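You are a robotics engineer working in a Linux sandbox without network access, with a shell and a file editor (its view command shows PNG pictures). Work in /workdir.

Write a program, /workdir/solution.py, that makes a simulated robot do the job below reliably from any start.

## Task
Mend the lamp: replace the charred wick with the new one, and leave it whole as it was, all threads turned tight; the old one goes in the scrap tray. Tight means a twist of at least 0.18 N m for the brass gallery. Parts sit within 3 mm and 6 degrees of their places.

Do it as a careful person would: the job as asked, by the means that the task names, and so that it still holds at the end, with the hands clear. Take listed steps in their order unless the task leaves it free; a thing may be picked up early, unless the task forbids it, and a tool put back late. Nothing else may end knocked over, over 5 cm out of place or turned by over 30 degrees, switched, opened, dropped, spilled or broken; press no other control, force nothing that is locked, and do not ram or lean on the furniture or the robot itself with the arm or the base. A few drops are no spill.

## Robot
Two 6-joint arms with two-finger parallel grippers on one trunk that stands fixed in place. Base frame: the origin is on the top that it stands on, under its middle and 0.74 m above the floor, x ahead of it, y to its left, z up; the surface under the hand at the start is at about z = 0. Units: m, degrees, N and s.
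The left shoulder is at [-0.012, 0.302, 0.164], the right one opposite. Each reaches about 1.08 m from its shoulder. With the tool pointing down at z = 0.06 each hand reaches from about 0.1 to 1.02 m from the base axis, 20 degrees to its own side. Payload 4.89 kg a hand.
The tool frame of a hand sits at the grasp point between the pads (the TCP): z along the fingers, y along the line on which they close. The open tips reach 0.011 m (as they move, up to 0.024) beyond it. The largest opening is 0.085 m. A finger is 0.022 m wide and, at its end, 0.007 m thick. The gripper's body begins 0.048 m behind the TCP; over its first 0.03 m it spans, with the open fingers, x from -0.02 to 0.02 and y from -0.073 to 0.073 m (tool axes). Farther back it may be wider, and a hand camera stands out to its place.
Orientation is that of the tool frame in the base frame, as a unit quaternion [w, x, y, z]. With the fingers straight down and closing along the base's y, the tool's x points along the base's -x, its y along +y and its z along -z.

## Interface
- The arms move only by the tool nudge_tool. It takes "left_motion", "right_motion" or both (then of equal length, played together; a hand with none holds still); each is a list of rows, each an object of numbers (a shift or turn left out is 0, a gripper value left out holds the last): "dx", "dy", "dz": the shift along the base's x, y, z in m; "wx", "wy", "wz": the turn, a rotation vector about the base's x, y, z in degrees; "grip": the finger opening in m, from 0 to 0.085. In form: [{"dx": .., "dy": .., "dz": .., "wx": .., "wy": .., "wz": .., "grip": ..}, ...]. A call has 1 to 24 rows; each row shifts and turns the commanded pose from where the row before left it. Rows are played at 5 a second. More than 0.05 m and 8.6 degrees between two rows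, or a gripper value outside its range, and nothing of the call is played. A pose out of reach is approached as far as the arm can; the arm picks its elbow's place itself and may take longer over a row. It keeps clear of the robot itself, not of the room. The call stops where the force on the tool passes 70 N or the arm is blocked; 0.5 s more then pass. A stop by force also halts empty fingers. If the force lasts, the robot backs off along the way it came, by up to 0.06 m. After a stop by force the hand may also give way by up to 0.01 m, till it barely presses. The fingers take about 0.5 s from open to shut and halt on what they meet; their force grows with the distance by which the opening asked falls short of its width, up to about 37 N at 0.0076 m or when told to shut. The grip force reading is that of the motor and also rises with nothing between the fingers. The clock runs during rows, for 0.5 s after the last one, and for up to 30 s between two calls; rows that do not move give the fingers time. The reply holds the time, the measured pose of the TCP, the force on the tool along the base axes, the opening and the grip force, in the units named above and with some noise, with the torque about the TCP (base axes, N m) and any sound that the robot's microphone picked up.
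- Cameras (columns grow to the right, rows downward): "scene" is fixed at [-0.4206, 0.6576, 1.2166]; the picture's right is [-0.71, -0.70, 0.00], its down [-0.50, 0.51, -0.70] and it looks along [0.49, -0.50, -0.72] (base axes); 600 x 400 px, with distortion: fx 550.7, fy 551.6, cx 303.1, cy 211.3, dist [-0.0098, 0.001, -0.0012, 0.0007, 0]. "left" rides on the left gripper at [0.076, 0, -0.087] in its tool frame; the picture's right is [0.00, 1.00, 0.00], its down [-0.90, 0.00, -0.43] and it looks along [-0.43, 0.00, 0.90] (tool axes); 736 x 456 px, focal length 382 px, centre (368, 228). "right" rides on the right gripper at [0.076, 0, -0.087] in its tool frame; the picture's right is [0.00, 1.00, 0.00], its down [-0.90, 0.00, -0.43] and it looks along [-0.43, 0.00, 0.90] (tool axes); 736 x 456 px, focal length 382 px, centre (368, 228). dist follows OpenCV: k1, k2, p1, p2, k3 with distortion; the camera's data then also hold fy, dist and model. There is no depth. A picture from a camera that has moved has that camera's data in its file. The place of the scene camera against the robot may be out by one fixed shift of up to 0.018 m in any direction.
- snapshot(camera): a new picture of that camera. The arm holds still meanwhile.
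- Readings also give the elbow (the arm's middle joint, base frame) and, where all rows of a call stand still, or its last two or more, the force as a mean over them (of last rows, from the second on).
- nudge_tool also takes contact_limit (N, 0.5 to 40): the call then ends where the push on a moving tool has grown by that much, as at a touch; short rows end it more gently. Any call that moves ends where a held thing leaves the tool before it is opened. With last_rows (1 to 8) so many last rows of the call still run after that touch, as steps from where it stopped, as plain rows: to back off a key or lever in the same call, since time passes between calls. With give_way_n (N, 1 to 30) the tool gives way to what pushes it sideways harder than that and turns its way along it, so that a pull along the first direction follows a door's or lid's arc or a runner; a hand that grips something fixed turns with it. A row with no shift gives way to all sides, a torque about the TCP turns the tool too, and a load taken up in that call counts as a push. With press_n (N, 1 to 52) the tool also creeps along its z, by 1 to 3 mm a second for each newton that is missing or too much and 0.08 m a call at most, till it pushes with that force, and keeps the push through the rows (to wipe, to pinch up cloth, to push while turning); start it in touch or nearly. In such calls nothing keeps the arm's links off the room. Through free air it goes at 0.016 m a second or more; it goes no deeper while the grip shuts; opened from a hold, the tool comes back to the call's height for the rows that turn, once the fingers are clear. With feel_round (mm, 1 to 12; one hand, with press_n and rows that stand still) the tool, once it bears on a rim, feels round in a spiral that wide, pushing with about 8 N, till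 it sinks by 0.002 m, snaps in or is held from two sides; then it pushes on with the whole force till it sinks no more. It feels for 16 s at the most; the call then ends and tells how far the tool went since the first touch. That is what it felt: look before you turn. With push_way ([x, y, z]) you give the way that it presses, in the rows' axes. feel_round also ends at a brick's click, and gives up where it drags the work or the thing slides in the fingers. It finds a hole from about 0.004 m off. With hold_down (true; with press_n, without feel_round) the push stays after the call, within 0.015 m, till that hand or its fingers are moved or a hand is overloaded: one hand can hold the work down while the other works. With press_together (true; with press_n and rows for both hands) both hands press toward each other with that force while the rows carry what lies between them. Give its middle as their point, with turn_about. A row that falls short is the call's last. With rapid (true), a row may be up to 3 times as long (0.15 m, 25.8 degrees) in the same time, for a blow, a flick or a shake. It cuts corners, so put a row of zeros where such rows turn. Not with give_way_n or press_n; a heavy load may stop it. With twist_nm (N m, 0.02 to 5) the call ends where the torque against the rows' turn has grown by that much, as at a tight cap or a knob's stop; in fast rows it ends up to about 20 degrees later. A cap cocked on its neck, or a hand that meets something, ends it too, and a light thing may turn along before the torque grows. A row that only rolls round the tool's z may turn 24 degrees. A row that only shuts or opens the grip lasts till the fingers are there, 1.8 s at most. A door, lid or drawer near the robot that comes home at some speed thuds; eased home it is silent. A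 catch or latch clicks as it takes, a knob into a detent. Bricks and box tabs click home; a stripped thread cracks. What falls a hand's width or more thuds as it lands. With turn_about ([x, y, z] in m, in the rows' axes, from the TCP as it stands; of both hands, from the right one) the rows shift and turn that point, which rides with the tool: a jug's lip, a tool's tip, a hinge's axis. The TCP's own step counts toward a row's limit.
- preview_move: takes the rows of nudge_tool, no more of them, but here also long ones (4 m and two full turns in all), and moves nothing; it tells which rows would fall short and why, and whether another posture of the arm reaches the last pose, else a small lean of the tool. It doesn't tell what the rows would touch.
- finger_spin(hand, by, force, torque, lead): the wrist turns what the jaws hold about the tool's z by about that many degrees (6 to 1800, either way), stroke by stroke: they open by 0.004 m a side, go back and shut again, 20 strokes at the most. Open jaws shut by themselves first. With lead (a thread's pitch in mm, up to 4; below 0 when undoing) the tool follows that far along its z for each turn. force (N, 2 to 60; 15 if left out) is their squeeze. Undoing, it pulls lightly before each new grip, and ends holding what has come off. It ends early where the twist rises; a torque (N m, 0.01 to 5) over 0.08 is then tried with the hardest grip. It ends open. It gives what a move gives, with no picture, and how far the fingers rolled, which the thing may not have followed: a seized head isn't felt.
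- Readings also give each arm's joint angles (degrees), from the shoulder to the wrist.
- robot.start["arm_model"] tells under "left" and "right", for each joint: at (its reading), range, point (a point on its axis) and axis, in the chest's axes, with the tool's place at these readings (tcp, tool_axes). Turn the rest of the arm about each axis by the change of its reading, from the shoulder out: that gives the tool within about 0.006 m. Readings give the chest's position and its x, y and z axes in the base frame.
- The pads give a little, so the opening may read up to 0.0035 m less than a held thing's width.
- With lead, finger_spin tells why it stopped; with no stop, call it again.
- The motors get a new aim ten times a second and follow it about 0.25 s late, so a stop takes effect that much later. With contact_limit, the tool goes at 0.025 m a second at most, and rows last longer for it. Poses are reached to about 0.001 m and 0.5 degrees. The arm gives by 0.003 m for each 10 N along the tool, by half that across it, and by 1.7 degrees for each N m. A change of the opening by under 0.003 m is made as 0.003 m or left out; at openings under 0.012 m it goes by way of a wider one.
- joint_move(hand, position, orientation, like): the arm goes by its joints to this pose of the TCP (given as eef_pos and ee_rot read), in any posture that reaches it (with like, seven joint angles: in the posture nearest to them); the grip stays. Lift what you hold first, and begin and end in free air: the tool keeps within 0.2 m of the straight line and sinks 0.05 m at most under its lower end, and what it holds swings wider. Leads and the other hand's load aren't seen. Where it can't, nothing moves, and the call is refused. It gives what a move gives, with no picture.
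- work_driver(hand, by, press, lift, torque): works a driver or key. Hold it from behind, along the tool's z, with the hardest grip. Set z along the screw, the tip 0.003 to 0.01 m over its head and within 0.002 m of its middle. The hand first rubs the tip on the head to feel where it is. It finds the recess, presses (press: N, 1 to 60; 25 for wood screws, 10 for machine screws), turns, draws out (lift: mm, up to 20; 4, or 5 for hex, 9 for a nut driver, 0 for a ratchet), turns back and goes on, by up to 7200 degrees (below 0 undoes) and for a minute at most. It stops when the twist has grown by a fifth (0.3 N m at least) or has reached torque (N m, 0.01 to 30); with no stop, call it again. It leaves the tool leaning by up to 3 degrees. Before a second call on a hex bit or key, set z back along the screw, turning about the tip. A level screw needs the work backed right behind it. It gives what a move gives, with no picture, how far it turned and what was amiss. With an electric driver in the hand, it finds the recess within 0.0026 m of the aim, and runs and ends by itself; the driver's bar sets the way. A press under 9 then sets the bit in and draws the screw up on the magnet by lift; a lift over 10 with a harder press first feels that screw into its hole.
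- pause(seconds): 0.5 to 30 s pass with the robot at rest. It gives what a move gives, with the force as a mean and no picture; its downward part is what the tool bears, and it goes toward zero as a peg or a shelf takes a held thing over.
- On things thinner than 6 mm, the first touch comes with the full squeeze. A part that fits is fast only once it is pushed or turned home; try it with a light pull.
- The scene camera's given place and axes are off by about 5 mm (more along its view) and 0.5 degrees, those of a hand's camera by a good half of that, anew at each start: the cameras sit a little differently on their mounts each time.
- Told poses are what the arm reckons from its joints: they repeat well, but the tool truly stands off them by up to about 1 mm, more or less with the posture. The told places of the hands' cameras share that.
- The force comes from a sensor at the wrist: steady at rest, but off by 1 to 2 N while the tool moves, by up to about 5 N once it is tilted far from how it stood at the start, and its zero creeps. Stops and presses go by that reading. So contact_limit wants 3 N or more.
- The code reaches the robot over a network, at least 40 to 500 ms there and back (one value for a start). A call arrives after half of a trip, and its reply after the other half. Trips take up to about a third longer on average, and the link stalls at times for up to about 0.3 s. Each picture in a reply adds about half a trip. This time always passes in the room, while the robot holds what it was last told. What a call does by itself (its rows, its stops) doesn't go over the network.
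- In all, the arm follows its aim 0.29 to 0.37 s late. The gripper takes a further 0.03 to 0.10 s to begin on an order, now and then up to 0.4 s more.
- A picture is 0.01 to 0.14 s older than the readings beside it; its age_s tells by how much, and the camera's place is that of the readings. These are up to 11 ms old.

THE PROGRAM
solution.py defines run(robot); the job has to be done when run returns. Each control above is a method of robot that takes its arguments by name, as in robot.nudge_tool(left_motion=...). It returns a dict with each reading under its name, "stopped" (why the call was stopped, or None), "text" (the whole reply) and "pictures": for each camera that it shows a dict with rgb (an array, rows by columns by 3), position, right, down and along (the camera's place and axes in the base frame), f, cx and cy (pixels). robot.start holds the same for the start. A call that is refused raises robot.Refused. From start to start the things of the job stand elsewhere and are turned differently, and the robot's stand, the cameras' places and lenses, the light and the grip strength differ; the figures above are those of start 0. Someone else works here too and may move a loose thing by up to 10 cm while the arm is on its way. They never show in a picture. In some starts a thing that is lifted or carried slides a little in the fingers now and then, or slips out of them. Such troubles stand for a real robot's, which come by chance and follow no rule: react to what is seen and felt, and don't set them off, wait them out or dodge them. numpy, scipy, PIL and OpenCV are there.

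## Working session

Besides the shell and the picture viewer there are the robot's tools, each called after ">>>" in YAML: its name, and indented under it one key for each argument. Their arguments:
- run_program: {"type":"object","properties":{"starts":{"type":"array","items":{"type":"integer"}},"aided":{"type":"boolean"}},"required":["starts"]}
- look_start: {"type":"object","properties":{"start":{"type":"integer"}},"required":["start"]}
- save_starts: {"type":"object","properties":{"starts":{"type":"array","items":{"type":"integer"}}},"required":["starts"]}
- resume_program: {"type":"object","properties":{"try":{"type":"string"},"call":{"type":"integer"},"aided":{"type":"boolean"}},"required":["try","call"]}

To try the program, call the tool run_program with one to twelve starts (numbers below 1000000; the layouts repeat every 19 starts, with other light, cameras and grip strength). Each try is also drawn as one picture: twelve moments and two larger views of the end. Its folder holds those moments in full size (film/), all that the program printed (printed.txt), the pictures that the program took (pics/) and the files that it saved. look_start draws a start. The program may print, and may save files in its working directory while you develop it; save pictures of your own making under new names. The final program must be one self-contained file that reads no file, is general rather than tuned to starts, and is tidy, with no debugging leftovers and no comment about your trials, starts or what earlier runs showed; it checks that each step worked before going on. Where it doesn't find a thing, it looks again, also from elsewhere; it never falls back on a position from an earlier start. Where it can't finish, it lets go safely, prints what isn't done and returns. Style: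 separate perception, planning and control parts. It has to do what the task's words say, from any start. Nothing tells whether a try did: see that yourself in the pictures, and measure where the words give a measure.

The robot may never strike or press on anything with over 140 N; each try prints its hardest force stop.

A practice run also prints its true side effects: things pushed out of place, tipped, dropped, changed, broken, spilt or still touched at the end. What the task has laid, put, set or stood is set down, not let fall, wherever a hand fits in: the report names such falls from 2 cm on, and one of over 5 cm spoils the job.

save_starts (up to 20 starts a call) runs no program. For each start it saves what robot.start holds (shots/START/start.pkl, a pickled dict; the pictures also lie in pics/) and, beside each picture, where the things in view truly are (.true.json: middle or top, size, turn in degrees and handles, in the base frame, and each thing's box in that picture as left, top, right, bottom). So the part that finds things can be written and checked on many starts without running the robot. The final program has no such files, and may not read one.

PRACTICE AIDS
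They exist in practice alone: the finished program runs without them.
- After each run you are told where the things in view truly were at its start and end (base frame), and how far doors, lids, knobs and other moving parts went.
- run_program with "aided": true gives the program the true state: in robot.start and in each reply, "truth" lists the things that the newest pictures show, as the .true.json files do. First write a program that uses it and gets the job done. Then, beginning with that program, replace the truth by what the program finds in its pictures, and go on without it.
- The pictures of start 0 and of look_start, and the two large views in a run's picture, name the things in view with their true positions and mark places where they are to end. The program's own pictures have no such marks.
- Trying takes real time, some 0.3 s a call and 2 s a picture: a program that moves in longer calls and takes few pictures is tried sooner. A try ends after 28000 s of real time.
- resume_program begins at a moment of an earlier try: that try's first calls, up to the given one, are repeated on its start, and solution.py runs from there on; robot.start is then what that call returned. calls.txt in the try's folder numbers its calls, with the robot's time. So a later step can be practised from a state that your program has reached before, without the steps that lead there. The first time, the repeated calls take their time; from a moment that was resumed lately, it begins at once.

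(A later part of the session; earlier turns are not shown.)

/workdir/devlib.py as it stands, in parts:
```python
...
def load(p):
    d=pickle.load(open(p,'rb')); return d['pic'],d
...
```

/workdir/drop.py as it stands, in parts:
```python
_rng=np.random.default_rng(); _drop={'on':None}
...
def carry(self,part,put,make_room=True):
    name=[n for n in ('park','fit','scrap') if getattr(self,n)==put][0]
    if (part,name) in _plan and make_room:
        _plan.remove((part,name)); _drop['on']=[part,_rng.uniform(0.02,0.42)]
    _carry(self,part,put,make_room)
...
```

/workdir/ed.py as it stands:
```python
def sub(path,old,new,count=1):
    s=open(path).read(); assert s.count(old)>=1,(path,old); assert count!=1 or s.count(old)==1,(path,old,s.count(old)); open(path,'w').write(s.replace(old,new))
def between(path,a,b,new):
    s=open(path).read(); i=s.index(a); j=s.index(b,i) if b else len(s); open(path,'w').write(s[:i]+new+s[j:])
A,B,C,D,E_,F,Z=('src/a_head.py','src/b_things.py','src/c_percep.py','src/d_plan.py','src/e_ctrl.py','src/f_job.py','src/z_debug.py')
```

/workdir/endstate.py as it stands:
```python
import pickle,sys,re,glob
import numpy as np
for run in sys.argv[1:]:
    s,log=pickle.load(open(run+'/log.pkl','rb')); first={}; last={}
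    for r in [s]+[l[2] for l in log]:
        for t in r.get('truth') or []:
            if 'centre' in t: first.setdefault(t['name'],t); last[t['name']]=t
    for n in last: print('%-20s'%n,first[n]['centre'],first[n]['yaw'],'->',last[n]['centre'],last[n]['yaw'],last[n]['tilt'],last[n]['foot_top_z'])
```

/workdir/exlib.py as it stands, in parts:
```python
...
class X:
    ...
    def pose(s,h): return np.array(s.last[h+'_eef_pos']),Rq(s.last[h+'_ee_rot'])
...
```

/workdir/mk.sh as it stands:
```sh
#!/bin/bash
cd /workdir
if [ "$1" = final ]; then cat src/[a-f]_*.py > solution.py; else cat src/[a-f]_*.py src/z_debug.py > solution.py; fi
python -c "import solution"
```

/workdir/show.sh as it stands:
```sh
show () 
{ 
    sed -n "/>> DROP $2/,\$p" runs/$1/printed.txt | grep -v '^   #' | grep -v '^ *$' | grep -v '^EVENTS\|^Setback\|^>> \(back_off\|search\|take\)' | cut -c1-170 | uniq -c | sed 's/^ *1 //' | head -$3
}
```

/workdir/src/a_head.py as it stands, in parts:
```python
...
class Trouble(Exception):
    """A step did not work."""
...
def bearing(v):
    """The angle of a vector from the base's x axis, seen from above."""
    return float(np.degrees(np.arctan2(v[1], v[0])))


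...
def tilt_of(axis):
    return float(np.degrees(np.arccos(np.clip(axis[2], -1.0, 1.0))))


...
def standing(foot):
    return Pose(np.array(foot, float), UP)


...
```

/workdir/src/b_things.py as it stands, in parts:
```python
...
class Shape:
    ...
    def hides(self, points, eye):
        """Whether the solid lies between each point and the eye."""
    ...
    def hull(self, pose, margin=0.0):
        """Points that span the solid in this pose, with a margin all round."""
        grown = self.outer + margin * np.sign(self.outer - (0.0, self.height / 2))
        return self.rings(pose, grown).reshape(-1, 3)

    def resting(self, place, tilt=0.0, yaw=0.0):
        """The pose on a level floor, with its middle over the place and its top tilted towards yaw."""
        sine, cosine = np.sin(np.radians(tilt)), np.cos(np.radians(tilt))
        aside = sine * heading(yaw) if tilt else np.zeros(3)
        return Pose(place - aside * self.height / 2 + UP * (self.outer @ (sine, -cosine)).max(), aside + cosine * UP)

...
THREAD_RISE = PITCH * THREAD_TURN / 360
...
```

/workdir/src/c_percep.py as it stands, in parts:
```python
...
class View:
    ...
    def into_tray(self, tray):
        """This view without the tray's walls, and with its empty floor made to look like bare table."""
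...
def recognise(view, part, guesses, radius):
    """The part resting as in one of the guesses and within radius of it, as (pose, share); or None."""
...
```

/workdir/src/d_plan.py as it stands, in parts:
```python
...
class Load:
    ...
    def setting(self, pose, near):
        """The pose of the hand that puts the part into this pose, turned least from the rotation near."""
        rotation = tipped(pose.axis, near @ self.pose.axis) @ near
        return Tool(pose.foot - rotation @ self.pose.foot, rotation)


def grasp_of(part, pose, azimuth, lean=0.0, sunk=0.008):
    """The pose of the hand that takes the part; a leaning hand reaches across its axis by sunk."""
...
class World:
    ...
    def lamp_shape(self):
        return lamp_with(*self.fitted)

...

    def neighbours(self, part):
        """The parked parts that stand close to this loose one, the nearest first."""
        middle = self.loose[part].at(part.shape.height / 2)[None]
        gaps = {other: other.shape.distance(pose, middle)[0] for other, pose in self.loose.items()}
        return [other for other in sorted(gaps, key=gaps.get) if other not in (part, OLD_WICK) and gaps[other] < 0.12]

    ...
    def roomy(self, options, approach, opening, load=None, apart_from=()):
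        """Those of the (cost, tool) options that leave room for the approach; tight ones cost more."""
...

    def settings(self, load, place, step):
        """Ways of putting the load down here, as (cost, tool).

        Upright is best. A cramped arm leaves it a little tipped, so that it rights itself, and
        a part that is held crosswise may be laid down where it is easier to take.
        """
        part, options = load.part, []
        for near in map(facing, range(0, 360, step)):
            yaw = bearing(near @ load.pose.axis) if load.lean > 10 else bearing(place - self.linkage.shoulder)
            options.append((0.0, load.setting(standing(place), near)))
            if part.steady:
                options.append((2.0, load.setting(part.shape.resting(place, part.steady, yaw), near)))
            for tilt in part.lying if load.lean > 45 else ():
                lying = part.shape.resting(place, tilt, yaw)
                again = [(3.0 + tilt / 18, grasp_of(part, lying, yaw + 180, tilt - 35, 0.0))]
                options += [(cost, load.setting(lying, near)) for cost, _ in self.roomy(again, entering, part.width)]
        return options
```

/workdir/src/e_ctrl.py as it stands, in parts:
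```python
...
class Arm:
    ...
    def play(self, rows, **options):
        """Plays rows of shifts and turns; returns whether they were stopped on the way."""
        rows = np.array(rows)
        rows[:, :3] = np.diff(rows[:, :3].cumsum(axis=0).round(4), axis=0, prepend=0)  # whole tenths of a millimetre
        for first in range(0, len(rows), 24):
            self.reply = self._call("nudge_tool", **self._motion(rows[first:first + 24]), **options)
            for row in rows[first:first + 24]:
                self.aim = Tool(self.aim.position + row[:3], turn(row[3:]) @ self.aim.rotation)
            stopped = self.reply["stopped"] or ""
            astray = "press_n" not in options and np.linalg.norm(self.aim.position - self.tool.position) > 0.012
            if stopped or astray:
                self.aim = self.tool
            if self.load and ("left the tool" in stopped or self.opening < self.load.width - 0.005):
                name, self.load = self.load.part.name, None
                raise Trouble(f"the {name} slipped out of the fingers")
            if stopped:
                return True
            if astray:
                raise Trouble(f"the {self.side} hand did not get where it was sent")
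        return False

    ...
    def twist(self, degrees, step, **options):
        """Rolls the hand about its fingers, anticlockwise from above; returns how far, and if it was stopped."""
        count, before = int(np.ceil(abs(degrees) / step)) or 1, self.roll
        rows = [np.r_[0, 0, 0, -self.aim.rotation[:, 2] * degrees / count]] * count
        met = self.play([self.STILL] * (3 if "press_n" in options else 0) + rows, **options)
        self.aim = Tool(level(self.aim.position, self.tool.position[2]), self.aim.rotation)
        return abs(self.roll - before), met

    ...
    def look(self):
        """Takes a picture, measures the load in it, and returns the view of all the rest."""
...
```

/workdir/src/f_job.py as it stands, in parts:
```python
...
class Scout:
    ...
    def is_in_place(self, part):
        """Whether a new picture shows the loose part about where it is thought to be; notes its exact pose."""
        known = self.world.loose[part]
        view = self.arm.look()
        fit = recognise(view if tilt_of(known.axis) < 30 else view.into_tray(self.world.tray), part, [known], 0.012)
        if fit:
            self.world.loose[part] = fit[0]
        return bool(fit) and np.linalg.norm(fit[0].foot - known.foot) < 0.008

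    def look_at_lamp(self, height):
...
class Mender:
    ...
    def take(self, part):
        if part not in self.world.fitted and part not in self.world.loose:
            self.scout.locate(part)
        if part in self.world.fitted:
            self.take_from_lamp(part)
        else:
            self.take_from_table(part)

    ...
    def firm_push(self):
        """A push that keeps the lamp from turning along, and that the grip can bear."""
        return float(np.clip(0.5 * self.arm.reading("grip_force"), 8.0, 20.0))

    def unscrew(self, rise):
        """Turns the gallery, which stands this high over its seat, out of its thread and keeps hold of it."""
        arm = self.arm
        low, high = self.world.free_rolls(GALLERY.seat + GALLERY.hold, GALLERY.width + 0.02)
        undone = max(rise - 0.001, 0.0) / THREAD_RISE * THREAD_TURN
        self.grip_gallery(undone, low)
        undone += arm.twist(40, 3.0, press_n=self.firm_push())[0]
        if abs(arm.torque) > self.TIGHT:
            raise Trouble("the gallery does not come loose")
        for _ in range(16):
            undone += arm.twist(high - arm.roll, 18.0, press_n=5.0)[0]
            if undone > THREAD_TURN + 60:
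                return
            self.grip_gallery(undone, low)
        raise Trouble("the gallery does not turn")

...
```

```bash
cd /workdir; ls runs | tail -20; sed -n '/>> DROP gallery/,$p' runs/033_start211/printed.txt | cut -c1-260 | head -70
```

```text
031_start214
031_start215
031_start216
031_start217
031_start218
031_start219
031_start220
031_start221
032_start210
032_start211
032_start212
032_start213
032_start215
032_start217
033_start210
033_start211
033_start212
033_start213
033_start215
033_start217
>> DROP gallery at [150.68 100.39 161.39]
TROUBLE DROPPED gallery
Setback: DROPPED gallery.
>> back_off
   #126 t=248 n=1 d=[0 0 0 0] 0.085-> [150.7 100.  169.4] F [0.1, 0.0, -0.6] Tz -0.01 op 0.0839 0.0  
>> take gallery
>> locate gallery
   #127 t=249 n=1 d=[0 0 0 0] 0.085-> [150.7 100.  169.4] F [0.1, 0.1, -0.8] Tz -0.01 op 0.0839 0.1  
  top gallery (array([-0.35, -0.68,  5.78]), '0.2')
   #129 t=251 n=1 d=[0 0 0 0] 0.085-> [150.7 100.  169.4] F [0.0, -0.1, -0.9] Tz -0.01 op 0.0839 0.1  
   #130 preview every row is in reach
  chose [150.73 100.35 182.  ] roll 60 lean 0
   #131 preview every row is in reach
   #132 t=255 n=17 d=[  0.     0.3   12.6  -89.98] -> [150.7 100.4 182.1] F [0.2, 0.1, 0.2] Tz 0.03 op 0.0839 0.0  
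  lamp True [150.82  99.7    0.  ] [0.7, 0.26, 0.23]
  top gallery (array([-0.07,  0.12,  5.56]), '0.2')
>> unscrew 
   #134 t=259 n=12 d=[   0.      0.      0.   -209.97] -> [150.7 100.5 182.5] F [-0.1, -0.2, -0.3] Tz 0.03 op 0.0839 0.0  
   #135 t=260 n=1 d=[0 0 0 0] 0.074-> [150.7 100.5 182.3] F [-0.3, 0.0, -0.3] Tz 0.03 op 0.0741 0.1  
   #136 t=261 n=2 d=[ 0.1  -0.6   0.   -0.05] -> [150.7 100.5 182.3] F [-0.2, 0.1, -0.3] Tz 0.03 op 0.0741 0.0  
   #137 t=264 n=12 d=[  0.    0.  -55.9   0. ] {'contact_limit': 5.0}-> [150.4 100.  126.6] F [0.0, 0.4, -0.2] Tz 0.01 op 0.0741 0.0  
   #138 t=266 n=1 d=[0 0 0 0] 0.044-> [150.2 100.1 126.8] F [-0.6, 0.0, 0.8] Tz 0.01 op 0.0541 33.0  
EVENT #139 t=270 MOVE charred wick [0.15, 0.1, 0.103] -> [0.152, 0.103, 0.103] tilt 0 yaw -90.0->-73.0 tcp [0.15 0.1  0.12]
EVENT #139 t=270 MOVE oil lamp font [0.15, 0.099, 0.065] -> [0.151, 0.103, 0.065] tilt 0 yaw -90.0->-73.0 tcp [0.15 0.1  0.12]
   #139 t=270 n=17 d=[ 0.  0.  0. 40.] {'press_n': 16.5}-> [153.3 100.9 122.2] F [3.9, -1.9, 17.0] Tz -0.71 op 0.0536 33.4  
TROUBLE the gallery does not come loose
Setback: the gallery does not come loose.
>> back_off
   #140 t=272 n=1 d=[0 0 0 0] 0.06760000000000001-> [153.3 100.9 122.2] F [-0.1, 0.5, 0.1] Tz 0.0 op 0.0683 0.1  
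   #141 t=275 n=13 d=[-0.4 -0.7 60.   0. ] {'contact_limit': 8.0}-> [150.5  98.8 175.2] F [0.5, -0.1, -0.9] Tz 0.01 op 0.0683 0.1  
>> take gallery
   #142 t=277 n=1 d=[0 0 0 0] 0.085-> [150.7  99.8 175.1] F [0.0, 0.1, -0.7] Tz 0.02 op 0.0851 0.0  
   #143 preview every row is in reach
  chose [150.82  99.7  182.  ] roll 60 lean 0
   #144 preview every row is in reach
   #145 t=282 n=24 d=[  0.4    0.5    0.   170.05] -> [150.5  99.8 174.7] F [0.1, -0.2, -0.3] Tz 0.01 op 0.0851 0.2  
   #146 t=284 n=3 d=[ 0.   0.  -0.2  0. ] -> [150.5  99.7 174.7] F [-0.1, 0.0, -0.3] Tz 0.01 op 0.0851 0.1  
   #147 t=285 n=2 d=[0.3  0.   7.3  0.29] -> [150.5  99.7 181.7] F [-0.1, -0.2, -0.3] Tz 0.02 op 0.0851 0.0  
  lamp True [152.45 103.07   0.  ] [0.69, 0.24, 0.22]
  top gallery (array([-0.04,  0.12,  5.74]), '0.2')
>> unscrew 
   #149 t=289 n=12 d=[   0.      0.      0.   -210.05] -> [151.   99.6 181.8] F [0.2, -0.2, 0.3] Tz 0.02 op 0.0851 0.0  
   #150 t=290 n=1 d=[0 0 0 0] 0.074-> [151.   99.6 181.7] F [0.4, -0.2, 0.0] Tz 0.02 op 0.0743 0.1  
   #151 t=291 n=2 d=[ 1.7  3.4  0.  -0. ] -> [152.5 103.1 182.1] F [0.5, -0.3, 0.3] Tz 0.01 op 0.0743 0.0  
   #152 t=294 n=12 d=[  0.    0.  -55.1   0. ] {'contact_limit': 5.0}-> [152.6 103.1 127. ] F [0.3, -0.2, 0.0] Tz 0.03 op 0.0743 0.1  
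   #153 t=296 n=1 d=[0 0 0 0] 0.044-> [152.2 102.9 127.2] F [-2.7, -0.9, 1.0] Tz 0.03 op 0.0536 31.3  
EVENT #154 t=300 MOVE charred wick [0.152, 0.103, 0.103] -> [0.155, 0.102, 0.103] tilt 0 yaw -73.0->-65.0 tcp [0.15 0.1  0.12]
EVENT #154 t=300 MOVE oil lamp font [0.151, 0.102, 0.065] -> [0.155, 0.101, 0.065] tilt 0 yaw -73.0->-65.0 tcp [0.15 0.1  0.12]
   #154 t=300 n=17 d=[ 0.  0.  0. 40.] {'press_n': 15.65}-> [152.7 103.8 122.8] F [-2.9, -2.3, 16.0] Tz -0.61 op 0.0529 29.5  
TROUBLE the gallery does not come loose
Setback: the gallery does not come loose.
>> back_off
   #155 t=302 n=1 d=[0 0 0 0] 0.0669-> [152.7 103.8 122.8] F [-0.1, -0.2, -0.3] Tz 0.02 op 0.0672 0.1  
   #156 t=305 n=12 d=[ 0.  -0.1 60.   0. ] {'contact_limit': 8.0}-> [152.4 103.2 176. ] F [0.3, 0.7, -0.5] Tz 0.01 op 0.0672 0.0  
>> take gallery
   #157 t=306 n=1 d=[0 0 0 0] 0.085-> [152.4 103.2 175.9] F [0.3, 0.5, -0.5] Tz 0.01 op 0.0851 0.0  
   #158 preview every row is in reach
  chose [152.45 103.07 182.  ] roll 60 lean 0
   #159 preview every row is in reach
   #160 t=312 n=24 d=[  0.     0.1    0.   169.97] -> [152.3 103.  176.1] F [0.3, 0.3, -0.6] Tz 0.0 op 0.0851 0.0  
   #161 t=314 n=3 d=[ 0.   0.  -0.8  0. ] -> [152.4 103.  175.2] F [-0.2, 0.5, -0.6] Tz 0.01 op 0.0851 0.0  
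   #162 t=315 n=2 d=[ 0.    0.1   6.8  -0.23] -> [152.4 103.1 182.3] F [0.1, -0.6, -0.5] Tz 0.0 op 0.0851 0.0  
  lamp True [155.89 101.47   0.  ] [0.68, 0.3, 0.27]
  top gallery (array([-0.06,  0.13,  5.79]), '0.2')
>> unscrew 
   #164 t=319 n=12 d=[   0.      0.      0.   -210.03] -> [152.4 103.2 182. ] F [0.4, 0.0, -0.6] Tz 0.01 op 0.0851 0.1  
   #165 t=320 n=1 d=[0 0 0 0] 0.074-> [152.4 103.2 182. ] F [0.5, -0.1, -0.7] Tz 0.02 op 0.0743 0.0  
   #166 t=321 n=2 d=[ 3.5  -1.6   0.   -0.44] -> [156.  101.4 181.8] F [0.5, -0.1, -0.2] Tz 0.0 op 0.0743 0.0  
   #167 t=324 n=12 d=[  0.    0.  -55.2   0. ] {'contact_limit': 5.0}-> [156.3 101.5 127.1] F [-0.1, -0.2, -0.3] Tz 0.03 op 0.0743 0.1  
   #168 t=326 n=1 d=[0 0 0 0] 0.044-> [155.6 101.3 127.4] F [-2.5, -0.6, 0.6] Tz 0.02 op 0.0541 32.1  
```

```bash
cd /workdir; source show.sh; show 033_start215 thimble 60; echo; show 033_start213 "" 70
```

```text
>> DROP thimble at [251.38  40.7  206.32]
TROUBLE DROPPED thimble
>> locate thimble
  found thimble True (array([323.22,  57.58,  30.19]), array([ 0.,  0., -1.]))
  chose [319.72  63.66  47.09] roll 64 lean 20
  inplace thimble True [323.22  58.34  30.21] [ 0.  0. -1.] [0.6, 0.23, 0.1]
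  inplace thimble True [323.67  58.36  30.27] [ 0.  0. -1.] [0.78, 0.29, 0.21]
>> park thimble
TROUBLE the hand cannot get there
>> park thimble
TROUBLE the hand cannot get there
>> park thimble
TROUBLE the hand cannot get there
>> park thimble
TROUBLE the hand cannot get there
>> park thimble
TROUBLE the hand cannot get there
>> park thimble
TROUBLE the hand cannot get there
>> park thimble
TROUBLE the hand cannot get there
TROUBLE there were too many setbacks with the thimble
>> give_up 
Stopped: there were too many setbacks with the thimble.
>> park thimble
TROUBLE the hand cannot get there
While clearing up: the hand cannot get there.
  chose [ 338.51 -225.08  420.  ] roll 60 lean 0
EVENT #108 t=192 SLIDE perforated thimble [-5.27  0.63 32.35] -> [-4.82  0.13 32.67] tilt 160 at [ 0.34 -0.23  0.42]
Not done: take off the thimble; take off the gallery; put the charred wick in the scrap tray; fit the new wick; fit the gallery; fit the thimble; fit the chimney; fit the
mount [ 4.64 -0.28  0.23 -0.24  0.07  0.04] cpu 26

>> DROP charred wick at [ 247.5  -242.18  270.  ]
TROUBLE DROPPED charred wick
>> locate charred wick
  found charred wick True (array([ 253.4 , -267.89,    3.99]), array([0., 0., 1.]))
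  chose [ 253.4  -267.89   45.99] roll -50 lean 0
  inplace charred wick True [ 253.42 -267.28    3.94] [0. 0. 1.] [0.86, 0.11]
  inplace charred wick True [ 253.73 -267.26    3.73] [0. 0. 1.] [0.87, 0.3, 0.27]
>> scrap charred wick
  chose [ 255. -285.  270.] roll 60 lean 0
  held [-0.49  0.26 42.87] [0.04 0.06] q 0.79
  tray True Rectangle(middle=array([ 0.26, -0.28,  0.  ]), yaw=92, size=(0.13, 0.1))
  chose [ 254.25 -250.48   46.87] roll 80 lean 0
  held [-0.75  0.28 43.39] [ 0.05 -0.04] q 0.83
  inplace charred wick True [ 254.27 -250.72    3.89] [0. 0. 1.] [0.87, 0.29, 0.24]
  chose [169.92  37.97  42.  ] roll -150 lean 0
  inplace new wick True [171.39  35.62  -0.01] [0. 0. 1.] [0.89, 0.26, 0.13]
  inplace new wick True [171.27  35.63  -0.11] [0. 0. 1.] [0.95, 0.31, 0.24]
>> fit new wick
  chose [150.37 -99.85 199.  ] roll 60 lean 0
EVENT #205 t=364 MOVE new wick [0.171, 0.036, 0.138] -> [0.154, -0.015, 0.022] tilt 29 yaw 132.0->-98.0 tcp [ 0.16 -0.05  0.21]
>> DROP new wick at [163.58 -21.95 207.04]
TROUBLE DROPPED new wick
EVENT #206 t=365 MOVE new wick [0.154, -0.015, 0.022] -> [0.158, -0.018, 0.021] tilt 17 yaw -98.0->-96.0 tcp [ 0.16 -0.05  0.21]
>> locate new wick
EVENT #207 t=366 MOVE new wick [0.158, -0.018, 0.021] -> [0.162, -0.022, 0.018] tilt 0 yaw -96.0->-95.0 tcp [ 0.16 -0.05  0.21]
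  found new wick False False
  chose [159.9 -47.6 200. ] roll 125 lean 0
  found new wick True (array([162.93, -22.02,   0.  ]), array([0., 0., 1.]))
  chose [164.66 -15.54  43.55] roll 15 lean 24
  inplace new wick True [162.34 -22.46   0.02] [0. 0. 1.] [0.85, 0.21, 0.14]
  inplace new wick False [162.34 -22.46   0.02] [0. 0. 1.] [0.36, 0.32, 0.26]
>> locate new wick
  found new wick True (array([162.5 , -22.46,   0.03]), array([-0., -0.,  1.]))
  chose [164.24 -15.98  43.58] roll 15 lean 24
  inplace new wick True [162.49 -22.36   0.05] [-0.  0.  1.] [0.83, 0.25, 0.23]
  inplace new wick False [162.49 -22.36   0.05] [-0.  0.  1.] [0.41, 0.35, 0.22]
>> locate new wick
  found new wick True (array([162.72, -22.61,   0.03]), array([-0., -0.,  1.]))
  chose [164.46 -16.13  43.57] roll 15 lean 24
  inplace new wick True [162.61 -22.01   0.05] [-0.  0.  1.] [0.81, 0.19, 0.18]
  inplace new wick False [162.61 -22.01   0.05] [-0.  0.  1.] [0.5, 0.34, 0.22]
>> locate new wick
  found new wick True (array([162.44, -22.2 ,   0.02]), array([-0., -0.,  1.]))
  chose [164.17 -15.72  43.56] roll 15 lean 24
  inplace new wick True [162.45 -22.1    0.03] [-0.  0.  1.] [0.86]
  inplace new wick False [162.45 -22.1    0.03] [-0.  0.  1.] [0.43, 0.3, 0.3]
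>> locate new wick
  found new wick True (array([162.71, -22.41,   0.04]), array([-0., -0.,  1.]))
TROUBLE the new wick's place is not certain
  chose [164.44 -15.93  43.58] roll 15 lean 24
  inplace new wick True [162.32 -22.41   0.04] [-0.  0.  1.] [0.81, 0.21, 0.12]
  inplace new wick False [162.32 -22.41   0.04] [-0.  0.  1.] [0.36, 0.29, 0.28]
>> locate new wick
  found new wick True (array([162.42, -22.37,   0.03]), array([-0., -0.,  1.]))
  chose [164.16 -15.89  43.58] roll 15 lean 24
  inplace new wick True [162.45 -22.28   0.06] [-0.  0.  1.] [0.83, 0.15, 0.13]
  inplace new wick False [162.45 -22.28   0.06] [-0.  0.  1.] [0.39, 0.35, 0.3]
>> locate new wick
  found new wick True (array([162.44, -22.35,   0.03]), array([0., 0., 1.]))
  chose [164.18 -15.87  43.57] roll 15 lean 24
  inplace new wick True [162.45 -22.35   0.05] [0. 0. 1.] [0.8, 0.16, 0.09]
  inplace new wick False [162.45 -22.35   0.05] [0. 0. 1.] [0.36, 0.29, 0.26]
>> locate new wick
  found new wick True (array([162.49, -22.61,   0.02]), array([-0., -0.,  1.]))
  chose [164.23 -16.13  43.57] roll 15 lean 24
  inplace new wick True [162.53 -22.5    0.03] [-0.  0.  1.] [0.84, 0.17, 0.12]
  inplace new wick False [162.53 -22.5    0.03] [-0.  0.  1.] [0.42, 0.31, 0.29]
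>> locate new wick
  found new wick True (array([162.43, -22.5 ,   0.04]), array([-0., -0.,  1.]))
TROUBLE the new wick's place is not certain
```

```bash
cd /workdir; grep -l "slipped out" runs/*/printed.txt | while read f; do echo $f $(grep -h "^TROUBLE.*slipped" $f | sed 's/TROUBLE the //; s/ slipped out of the fingers//' | tr '\n' ';'); done; ls runs | wc -l; cat topple3.py
```

```text
runs/019_start62/printed.txt gallery;
runs/019_start69/printed.txt gallery;
runs/031_start216/printed.txt gallery;
runs/031_start218/printed.txt shade;
runs/031_start219/printed.txt thimble;thimble;
runs/032_start210/printed.txt gallery;
116

_rng=np.random.default_rng()
def topple(self,part):
    self.straighten(part)
    tilt={THIMBLE:22,CHIMNEY:26,NEW_WICK:48,GALLERY:66}.get(part)
    yaw=_rng.uniform(0,360); print('>> TOPPLE',part.name,yaw)
    self.set_down(part,[(0.2*k+abs(d)/30,self.arm.load.setting(part.shape.resting(spot,tilt,yaw+d),facing(yaw+d+s))) for k,spot in enumerate(self.world.free_spots(part)) for d in range(-180,180,30) for s in (0,180)])
    global grasps
    g0,w0=grasps,Part.width_in
    def g(part,pose):
        f=Pose(pose.at(part.shape.height-0.0)-0.006*pose.axis,-pose.axis); yaw=bearing(f.axis)
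        return [(abs(lean-35)/10,grasp_of(part,f,yaw+90+90*side,side*lean,0.002)) for side in(1,-1) for lean in (30,35,45,55)]
    grasps=g; Part.width_in=lambda s,p:0.008
    self.take(part); grasps=g0; Part.width_in=w0
    self.set_down(part,[(0.2*k,self.arm.load.setting(part.shape.resting(spot,180,0),facing(d))) for k,spot in enumerate(self.world.free_spots(part)) for d in range(-180,180,30)])
    print('>> UPTURNED',self.world.loose[part]); self.world.forget(part)
Mender.topple=topple
_init=Mender.__init__
def init(self,r):
    _init(self,r); S=lambda p,f:(p.name,p,f)
    self.steps=[S(SHADE,self.park),S(CHIMNEY,self.park),S(THIMBLE,self.topple),S(THIMBLE,self.fit)]
Mender.__init__=init
Mender.review=lambda self:None
```

```bash
cd /workdir; cp -r src src_bak_033; cat > e2.py <<'EOF'
from ed import *
sub(F,'''        undone += arm.twist(40, 3.0, press_n=self.firm_push())[0]
        if abs(arm.torque) > self.TIGHT:
            raise Trouble("the gallery does not come loose")
''','''        if rise < THREAD_RISE / 2:
            undone += arm.twist(40, 3.0, press_n=self.firm_push())[0]
            if abs(arm.torque) > self.TIGHT:
                raise Trouble("the gallery does not come loose")
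''')
sub(F,'''        """Whether a new picture shows the loose part about where it is thought to be; notes its exact pose."""
        known = self.world.loose[part]
        view = self.arm.look()
        fit = recognise(view if tilt_of(known.axis) < 30 else view.into_tray(self.world.tray), part, [known], 0.012)
        if fit:
            self.world.loose[part] = fit[0]
        return bool(fit) and np.linalg.norm(fit[0].foot - known.foot) < 0.008
''','''        """Whether a new picture agrees with where the loose part is thought to be; notes its exact pose."""
        world, known, view = self.world, self.world.loose[part], self.arm.look()
        fit = recognise(view if tilt_of(known.axis) < 30 else view.into_tray(world.tray), part, [known], 0.012)
        if fit is None:
            return world.is_behind_lamp(part, view.eye)
        world.loose[part] = fit[0]
        return np.linalg.norm(fit[0].foot - known.foot) < 0.008
''')
sub(D,'''    def neighbours(self, part):''','''    def is_behind_lamp(self, part, eye):
        """Whether the lamp hides much of this loose part from the eye."""
        points = part.shape.hull(self.loose[part])
        return self.lamp_shape.hides(points - self.lamp.foot, eye - self.lamp.foot).mean() > 0.3

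    def neighbours(self, part):''')
between(D,'    def settings(self, load, place, step):',None,'''    def settings(self, load, place, step):
        """Ways of putting the load down here, as (cost, tool).

        Upright is best. A cramped arm leaves it a little tipped, so that it rights itself. A part
        that is held crosswise or upturned may be laid down where it is easier to take. The last
        resort is to leave it as it hangs in the fingers.
        """
        part, options = load.part, []
        for near in map(facing, range(0, 360, step)):
            yaw = bearing(near @ load.pose.axis) if load.lean > 10 else bearing(place - self.linkage.shoulder)
            tilts = [(0.0, 0.0)] + [(2.0, part.steady)] * bool(part.steady) + [(20.0, load.lean)] * (load.lean > 45)
            for tilt in part.lying if load.lean > 45 else ():
                again = [(3.0 + tilt / 18, grasp_of(part, part.shape.resting(place, tilt, yaw), yaw + 180, tilt - 35, 0.0))]
                for cost, _ in self.roomy(again, entering, part.width):
                    tilts += [(cost, tilt)] + [(cost + 1.5, tilt + 20)] * (load.lean > 120)
            options += [(cost, load.setting(part.shape.resting(place, tilt, yaw) if tilt else standing(place), near))
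                        for cost, tilt in tilts]
        return options
''')
EOF
python e2.py; sed -n '/def resting/,/^$/p' src/b_things.py
```

```text
    def resting(self, place, tilt=0.0, yaw=0.0):
        """The pose on a level floor, with its middle over the place and its top tilted towards yaw."""
        sine, cosine = np.sin(np.radians(tilt)), np.cos(np.radians(tilt))
        aside = sine * heading(yaw) if tilt else np.zeros(3)
        return Pose(place - aside * self.height / 2 + UP * (self.outer @ (sine, -cosine)).max(), aside + cosine * UP)
```

```bash
cd /workdir; cat > e2.py <<'EOF'
from ed import *
between(D,'        part, options = load.part, []\n        for near in map(facing, range(0, 360, step)):',None,'''        part, options = load.part, []
        for near in map(facing, range(0, 360, step)):
            yaw = bearing(near @ load.pose.axis) if load.lean > 10 else bearing(place - self.linkage.shoulder)
            costs = {part.steady: 2.0, 0.0: 0.0}
            if load.lean > 45:
                costs[load.lean] = 20.0
                for tilt in part.lying:
                    again = grasp_of(part, part.shape.resting(place, tilt, yaw), yaw + 180, tilt - 35, 0.0)
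                    for cost, _ in self.roomy([(3.0 + tilt / 18, again)], entering, part.width):
                        costs[tilt] = cost
                        if load.lean > 120:
                            costs[tilt + 20] = cost + 1.5
            options += [(cost, load.setting(part.shape.resting(place, tilt, yaw), near))
                        for tilt, cost in costs.items()]
        return options
''')
EOF
python e2.py; ./mk.sh; echo 'DROPS=[GALLERY,THIMBLE,NEW_WICK,OLD_WICK]' >> solution.py; cat drop.py >> solution.py; python -c "import solution"
```

```text
(no output)
```

```bash
cd /workdir; python - <<'EOF'
s=open('drop.py').read()
s=s.replace("_drop['on']=[part,_rng.uniform(0.02,0.42)]","_drop['on']=[part,_rng.uniform(0.02,0.42) if _rng.random()>0.25 else _rng.uniform(0.0,0.04)]")
open('drop.py','w').write(s)
EOF
./mk.sh; echo 'DROPS=[GALLERY,THIMBLE,NEW_WICK,OLD_WICK]' >> solution.py; cat drop.py >> solution.py; python -c "import solution"
```

```text
(no output)
```

>>> run_program:
  starts: [211,213,215,212,216,219]
  aided: true

```text
start 211: the program ran to its end; ended at 904 s after 560 calls; force stops 0; side effects: none; picture: runs/034_start211/film.png
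truly, at the start (base frame, m): new wick middle [0.224, 0.214, 0.018], turned 58.0 degrees; glass chimney middle [0.15, 0.1, 0.178], turned -90.0 degrees; green shade middle [0.15, 0.1, 0.159], turned -90.0 degrees; scrap tray top [0.278, -0.103, 0.004], turned -94.0 degrees; leaflet middle [0.406, 0.441, 0.133], turned -89.0 degrees; oil lamp font middle [0.15, 0.1, 0.065], turned -90.0 degrees; scrap tray middle [0.278, -0.103, 0.013], turned -94.0 degrees
truly, at the end (base frame, m): new wick middle [0.15, 0.1, 0.103], turned -31.0 degrees; glass chimney middle [0.15, 0.1, 0.178], turned -90.0 degrees; green shade middle [0.151, 0.101, 0.159], turned -90.0 degrees; charred wick middle [0.28, -0.106, 0.016], turned 90.0 degrees; scrap tray top [0.278, -0.103, 0.004], turned -94.0 degrees; scrap tray middle [0.278, -0.103, 0.013], turned -94.0 degrees
                                                                                                                                                                                                                                                                                                                                                                                                                                                                                                                                                                                                                                                                                                                                                                                                                                                                                                                                                                                                                                                                                                                                                                                                                                                                                                                                                                                                                                                                                                                                                                                    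                                                                                                                                                                                                                                                                                                                                                                                                                                                                                                                                                                                                                                                                                                             
EVENTS 10 TROUBLES ['#130 DROPPED gallery', '#169 DROPPED charred wick', '#172 the hand cannot get there', '#212 the fingers met something beside the charred wick', '#226 the fingers met something beside the charred wick', '#270 DROPPED new wick', 'stuck new wick', '#391 DROPPED thimble']

start 213: the program ran to its end; ended at 926 s after 730 calls; force stops 0; side effects: none; picture: runs/034_start213/film.png
truly, at the start (base frame, m): new wick middle [0.171, 0.035, 0.018], turned 132.0 degrees; glass chimney middle [0.15, -0.1, 0.178], turned -90.0 degrees; green shade middle [0.15, -0.1, 0.159], turned -90.0 degrees; scrap tray top [0.255, -0.281, 0.004], turned -89.0 degrees; leaflet middle [0.469, 0.125, 0.133], turned -98.0 degrees
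truly, at the end (base frame, m): new wick middle [0.171, 0.035, 0.018], turned 132.0 degrees; perforated thimble middle [0.444, -0.255, 0.015], turned 160.0 degrees; glass chimney middle [0.219, 0.195, 0.068], turned -140.0 degrees; green shade middle [0.386, -0.525, 0.044], turned 115.0 degrees; brass gallery middle [0.189, -0.117, 0.112], turned 67.0 degrees; charred wick middle [0.15, -0.1, 0.103], turned -90.0 degrees; scrap tray top [0.255, -0.281, 0.004], turned -89.0 degrees; scrap tray middle [0.255, -0.281, 0.013], turned -89.0 degrees; oil lamp font middle [0.15, -0.1, 0.065], turned -90.0 degrees
                                                                                                                                                                                                                                                                                                                                                                                                                                                                                                                                                                                                                                                                                                                                                                                                                                                                                                                                                                                                                                                                                                                                                                                                                                                                                                                                                                                                                                                                                                                                                                                                                                                                                                                                                                                                                                                       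                                                                                                                                                                                                                                                                                                                                                          
EVENTS 1 TROUBLES ['#129 DROPPED gallery', '#215 the gallery is not to be found', '#300 the gallery is not to be found', '#385 the gallery is not to be found', '#470 the gallery is not to be found', '#555 the gallery is not to be found', '#640 the gallery is not to be found', '#725 the gallery is not to be found', '#725 there were too many setbacks with the gallery']

start 215: the program ran to its end; ended at 723 s after 463 calls; force stops 0; side effects: none; picture: runs/034_start215/film.png
truly, at the start (base frame, m): new wick middle [0.153, 0.235, 0.018], turned 46.0 degrees; glass chimney middle [0.15, 0.1, 0.178], turned -90.0 degrees; green shade middle [0.15, 0.1, 0.159], turned -90.0 degrees; brass gallery middle [0.15, 0.1, 0.107], turned -90.0 degrees; leaflet middle [0.439, 0.424, 0.133], turned -93.0 degrees; oil lamp font middle [0.15, 0.1, 0.065], turned -90.0 degrees
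truly, at the end (base frame, m): new wick middle [0.15, 0.1, 0.103], turned -115.0 degrees; glass chimney middle [0.149, 0.099, 0.178], turned -90.0 degrees; green shade middle [0.149, 0.1, 0.159], turned -91.0 degrees; brass gallery middle [0.149, 0.099, 0.107], turned -105.0 degrees; charred wick middle [0.13, -0.19, 0.022], turned -83.0 degrees; scrap tray top [0.144, -0.212, 0.004], turned -62.0 degrees
                                                                                                                                                                                                                                                                                                                                                                                                                                                                                                                                                                                                                                                                                                                                                                                                                                                                                                                                                                                                                                                                                                                                                                                                                                                                                                                                                                                                                                                                                                                                                                                                                                                                                                                                                                                                                                                                                                                                                                                                                                                                   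                                                                                                                                                                                                                                                                                                                                                                                                
EVENTS 8 TROUBLES ['#89 DROPPED thimble', '#92 the hand cannot get there', '#173 DROPPED gallery', '#208 DROPPED charred wick']

start 212: the program ran to its end; ended at 318 s after 198 calls; force stops 0; side effects: none; picture: runs/034_start212/film.png
truly, at the start (base frame, m): new wick middle [0.203, 0.273, 0.018], turned 72.0 degrees; glass chimney middle [0.15, 0.1, 0.178], turned -90.0 degrees; green shade middle [0.15, 0.1, 0.159], turned -90.0 degrees; scrap tray top [0.09, -0.191, 0.004], turned -80.0 degrees; leaflet middle [0.411, 0.447, 0.133], turned -93.0 degrees; oil lamp font middle [0.15, 0.1, 0.065], turned -90.0 degrees
truly, at the end (base frame, m): new wick middle [0.203, 0.273, 0.018], turned 72.0 degrees; perforated thimble middle [0.246, -0.062, 0.012], turned -120.0 degrees; glass chimney middle [0.339, -0.24, 0.068], turned 160.0 degrees; green shade middle [0.37, -0.016, 0.044], turned 175.0 degrees; brass gallery middle [0.15, 0.1, 0.107], turned -90.0 degrees; scrap tray top [0.09, -0.191, 0.004], turned -80.0 degrees
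                                                                                                                                                                                                                                                                                                                                                                                                                                                                                                                                                                                                                                                                                                                                                                                                                                                                                                                                                                                                                                                                                                                                                                                                                                                                                                                                                                                                                                                                                                                                                                                                                                                                                                                                                                                                                                                                                                                                                                                                                                                                                                                                                   
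EVENTS 1 TROUBLES ['#89 DROPPED thimble', '#103 the fingers did not shut on the thimble', '#118 the fingers did not shut on the thimble', '#133 the fingers did not shut on the thimble', '#148 the fingers did not shut on the thimble', '#163 the fingers did not shut on the thimble', '#178 the fingers did not shut on the thimble', '#193 the fingers did not shut on the thimble', '#193 there were too many setbacks with the thimble']

start 216: the program ran to its end; ended at 858 s after 451 calls; force stops 0; side effects: none; picture: runs/034_start216/film.png
truly, at the start (base frame, m): new wick middle [0.153, 0.267, 0.018], turned 34.0 degrees; glass chimney middle [0.15, 0.0, 0.178], turned -90.0 degrees; green shade middle [0.15, 0.0, 0.159], turned -90.0 degrees; scrap tray top [0.266, -0.283, 0.004], turned -114.0 degrees; leaflet middle [0.412, 0.207, 0.133], turned -86.0 degrees
truly, at the end (base frame, m): new wick middle [0.146, -0.004, 0.103], turned 76.0 degrees; glass chimney middle [0.147, -0.004, 0.178], turned -89.0 degrees; green shade middle [0.146, -0.004, 0.159], turned -88.0 degrees; brass gallery middle [0.146, -0.003, 0.107], turned 21.0 degrees; charred wick middle [0.264, -0.285, 0.022], turned -135.0 degrees; scrap tray top [0.266, -0.283, 0.004], turned -114.0 degrees; scrap tray middle [0.266, -0.283, 0.013], turned -114.0 degrees
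                                                                                                                                                                                                                                                                                                                                                                                                                                                                                                                                                                                                                                                                                                                                                                                                                                                                                                                                                                                                                                                                                                                                                                                                                                                                                                                                                                                                                                                                                                                                                                                                                                                                                                                                                                                                                                                                                                                                                                                                                                                                                                                                                                                                                                                                                                                                                                                                      
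EVENTS 7 TROUBLES ['#125 DROPPED gallery', '#170 DROPPED charred wick', '#210 DROPPED new wick', '#319 DROPPED thimble', 'stuck thimble', 'stuck thimble', 'stuck thimble', 'stuck thimble']

start 219: the program ran to its end; ended at 1105 s after 798 calls; force stops 0; side effects: oil old was dropped, not set down; picture: runs/034_start219/film.png
truly, at the start (base frame, m): new wick middle [0.333, 0.124, 0.018], turned 114.0 degrees; glass chimney middle [0.15, 0.0, 0.178], turned -90.0 degrees; green shade middle [0.15, 0.0, 0.159], turned -90.0 degrees; scrap tray top [0.261, -0.172, 0.004], turned -106.0 degrees; leaflet middle [0.47, 0.313, 0.133], turned -88.0 degrees
truly, at the end (base frame, m): new wick middle [0.148, -0.001, 0.103], turned -122.0 degrees; perforated thimble middle [0.24, -0.016, 0.012], turned 60.0 degrees; glass chimney middle [0.445, -0.255, 0.068], turned 154.0 degrees; green shade middle [0.205, 0.24, 0.044], turned -150.0 degrees; brass gallery middle [0.148, -0.001, 0.107], turned 119.0 degrees; charred wick middle [0.259, -0.175, 0.022], turned -107.0 degrees; scrap tray top [0.261, -0.173, 0.004], turned -106.0 degrees; scrap tray middle [0.261, -0.173, 0.013], turned -106.0 degrees
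                                                                                                                                                                                                                                                                                                                                                                                                                                                                                                                                                                                                                                                                                                                                                                                                                                                                                                                                                                                                                                                                                                                                                                                                                                                                                                                                                                                                                                                                                                                                                                                                                                                                                                                                                                                                                                                                                                                                                    
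EVENTS 8 TROUBLES ['#127 DROPPED gallery', '#213 the gallery is not to be found', '#298 the gallery is not to be found', '#383 the gallery is not to be found', '#456 DROPPED charred wick', '#498 DROPPED new wick', '#637 DROPPED thimble', '#672 the fingers did not shut on the thimble', '#691 the fingers did not shut on the thimble', '#706 the fingers did not shut on the thimble', '#725 the fingers did not shut on the thimble', "#765 the thimble's place is not certain", '#777 the fingers did not shut on the thimble', '#792 the fingers did not shut on the thimble', '#792 there were too many setbacks with the thimble']
```

```bash
cd /workdir; sed -n '/>> DROP thimble/,$p' runs/034_start212/printed.txt | cut -c1-220 | head -50; python endstate.py runs/034_start212 2>&1 | tail -12
```

```text
>> DROP thimble at [218.82 -34.64 206.81]
TROUBLE DROPPED thimble
Setback: DROPPED thimble.
>> back_off
   #90 t=168 n=1 d=[0 0 0 0] 0.0624-> [ 234.3 -119.6  206.6] F [0.4, 1.2, 0.4] Tz -0.01 op 0.062 0.0  
>> take thimble
>> locate thimble
   #91 t=170 n=1 d=[0 0 0 0] 0.085-> [ 234.3 -119.6  206.6] F [0.8, 0.9, 0.6] Tz 0.0 op 0.0852 0.2  
  found thimble True (array([231.26, -57.5 ,  15.94]), array([ 0.82, -0.51, -0.26]))
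   #93 preview every row is in reach
  chose [251.   -69.94  28.17] roll 106 lean 0
   #94 t=173 n=1 d=[0 0 0 0] 0.038-> [ 234.3 -119.6  206.5] F [1.2, 1.1, 0.4] Tz -0.01 op 0.0376 0.1  
   #95 preview every row is in reach
   #96 t=178 n=20 d=[ 16.8   49.7  -28.4  117.88] -> [251.4 -70.3 177.9] F [0.6, 0.1, 1.0] Tz 0.03 op 0.0376 0.1  
  inplace thimble True [231.58 -57.51  15.69] [ 0.81 -0.52 -0.27] [0.48, 0.23, 0.2]
   #98 t=180 n=5 d=[  0.1   -0.1  -90.2   -0.39] -> [252.  -70.7  88.1] F [1.0, 0.0, 2.0] Tz 0.02 op 0.0376 0.1  
  inplace thimble True [231.56 -56.78  15.43] [ 0.8  -0.54 -0.26] [0.56, 0.2, 0.19]
   #100 t=181 n=1 d=[0 0 0 0] 0.038-> [252.1 -70.7  88.3] F [0.5, -0.6, 1.5] Tz 0.01 op 0.0376 0.1  
   #101 t=182 n=2 d=[-0.5  0.4  0.  -1.4] -> [250.9 -70.5  88.2] F [0.5, 0.3, 1.7] Tz 0.03 op 0.0376 0.1  
   #102 t=186 n=13 d=[  0.    0.  -60.3   0. ] {'contact_limit': 5.0}-> [250.8 -69.9  27.8] F [0.7, -0.2, 1.1] Tz 0.01 op 0.0376 0.0  
   #103 t=187 n=1 d=[0 0 0 0] 0.0-> [250.8 -69.9  27.9] F [0.4, 0.5, 1.3] Tz 0.01 op 0.0256 35.0  
TROUBLE the fingers did not shut on the thimble
Setback: the fingers did not shut on the thimble.
>> back_off
   #104 t=188 n=1 d=[0 0 0 0] 0.0396-> [250.8 -69.9  27.8] F [0.6, 0.3, 0.7] Tz 0.02 op 0.0392 0.0  
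   #105 t=191 n=13 d=[ 0.  0. 60.  0.] {'contact_limit': 8.0}-> [251.  -70.   87.6] F [0.8, 0.5, 0.7] Tz 0.0 op 0.0392 0.1  
>> take thimble
>> locate thimble
   #106 t=193 n=1 d=[0 0 0 0] 0.085-> [251.  -70.   87.5] F [0.9, 0.2, 1.2] Tz 0.0 op 0.0852 0.1  
  found thimble True (array([231.97, -56.56,  15.78]), array([ 0.8 , -0.53, -0.26]))
   #108 preview every row is in reach
  chose [251.42 -69.51  27.93] roll 105 lean 0
   #109 t=196 n=1 d=[0 0 0 0] 0.038-> [251.  -70.   87.5] F [1.0, 0.6, 1.1] Tz -0.01 op 0.038 0.0  
   #110 preview every row is in reach
   #111 t=198 n=5 d=[ 1.    0.1  90.2   0.28] -> [251.6 -70.3 178. ] F [1.2, 0.7, 0.1] Tz 0.0 op 0.038 0.0  
  inplace thimble True [231.98 -56.68  15.68] [ 0.8  -0.54 -0.26] [0.54, 0.22, 0.17]
   #113 t=200 n=5 d=[ -0.3    0.2  -90.1   -0.13] -> [252.1 -69.9  88.3] F [0.8, 0.9, 1.7] Tz 0.01 op 0.038 0.1  
  inplace thimble True [232.16 -56.47  15.63] [ 0.79 -0.55 -0.26] [0.53, 0.34, 0.17]
   #115 t=201 n=1 d=[0 0 0 0] 0.038-> [252.1 -69.9  88.4] F [0.7, 0.9, 2.1] Tz 0.01 op 0.038 0.1  
   #116 t=202 n=2 d=[-0.1  -0.1   0.   -0.81] -> [252.1 -69.9  88.3] F [0.5, 0.6, 1.8] Tz 0.01 op 0.038 0.1  
   #117 t=206 n=13 d=[ -0.2   0.1 -60.1   0. ] {'contact_limit': 5.0}-> [251.3 -69.7  28.4] F [0.7, 0.1, 0.8] Tz 0.02 op 0.038 0.1  
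   #118 t=207 n=1 d=[0 0 0 0] 0.0-> [251.4 -69.8  28.3] F [0.3, -0.3, 1.6] Tz 0.01 op 0.0256 35.3  
TROUBLE the fingers did not shut on the thimble
Setback: the fingers did not shut on the thimble.
>> back_off
   #119 t=208 n=1 d=[0 0 0 0] 0.0396-> [251.4 -69.8  28.3] F [0.6, 0.1, 0.9] Tz 0.0 op 0.0392 0.1  
   #120 t=211 n=12 d=[ 0.5 -0.1 60.   0. ] {'contact_limit': 8.0}-> [252.3 -70.3  87.8] F [0.0, 0.1, 0.4] Tz 0.0 op 0.0392 0.0  
>> take thimble
>> locate thimble
   #121 t=213 n=1 d=[0 0 0 0] 0.085-> [252.3 -70.3  87.7] F [0.4, 0.4, 0.2] Tz 0.0 op 0.0852 0.0  
new wick             [0.203, 0.273, 0.018] 72.0 -> [0.203, 0.273, 0.018] 72.0 0 [0.0, 0.036]
glass chimney        [0.15, 0.1, 0.178] -90.0 -> [0.339, -0.24, 0.068] 160.0 0 [0.0, 0.135]
green shade          [0.15, 0.1, 0.159] -90.0 -> [0.37, -0.016, 0.044] 175.0 0 [0.0, 0.088]
leaflet              [0.411, 0.447, 0.133] -93.0 -> [0.411, 0.447, 0.133] -93.0 0 [0.0, 0.265]
oil lamp font        [0.15, 0.1, 0.065] -90.0 -> [0.15, 0.1, 0.065] -90.0 0 [0.0, 0.13]
perforated thimble   [0.15, 0.1, 0.133] -90.0 -> [0.246, -0.062, 0.012] -120.0 106 [-0.009, 0.033]
brass gallery        [0.15, 0.1, 0.107] -90.0 -> [0.15, 0.1, 0.107] -90.0 0 [0.085, 0.128]
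scrap tray           [0.09, -0.191, 0.013] -80.0 -> [0.09, -0.191, 0.013] -80.0 0 [0.0, 0.025]
```

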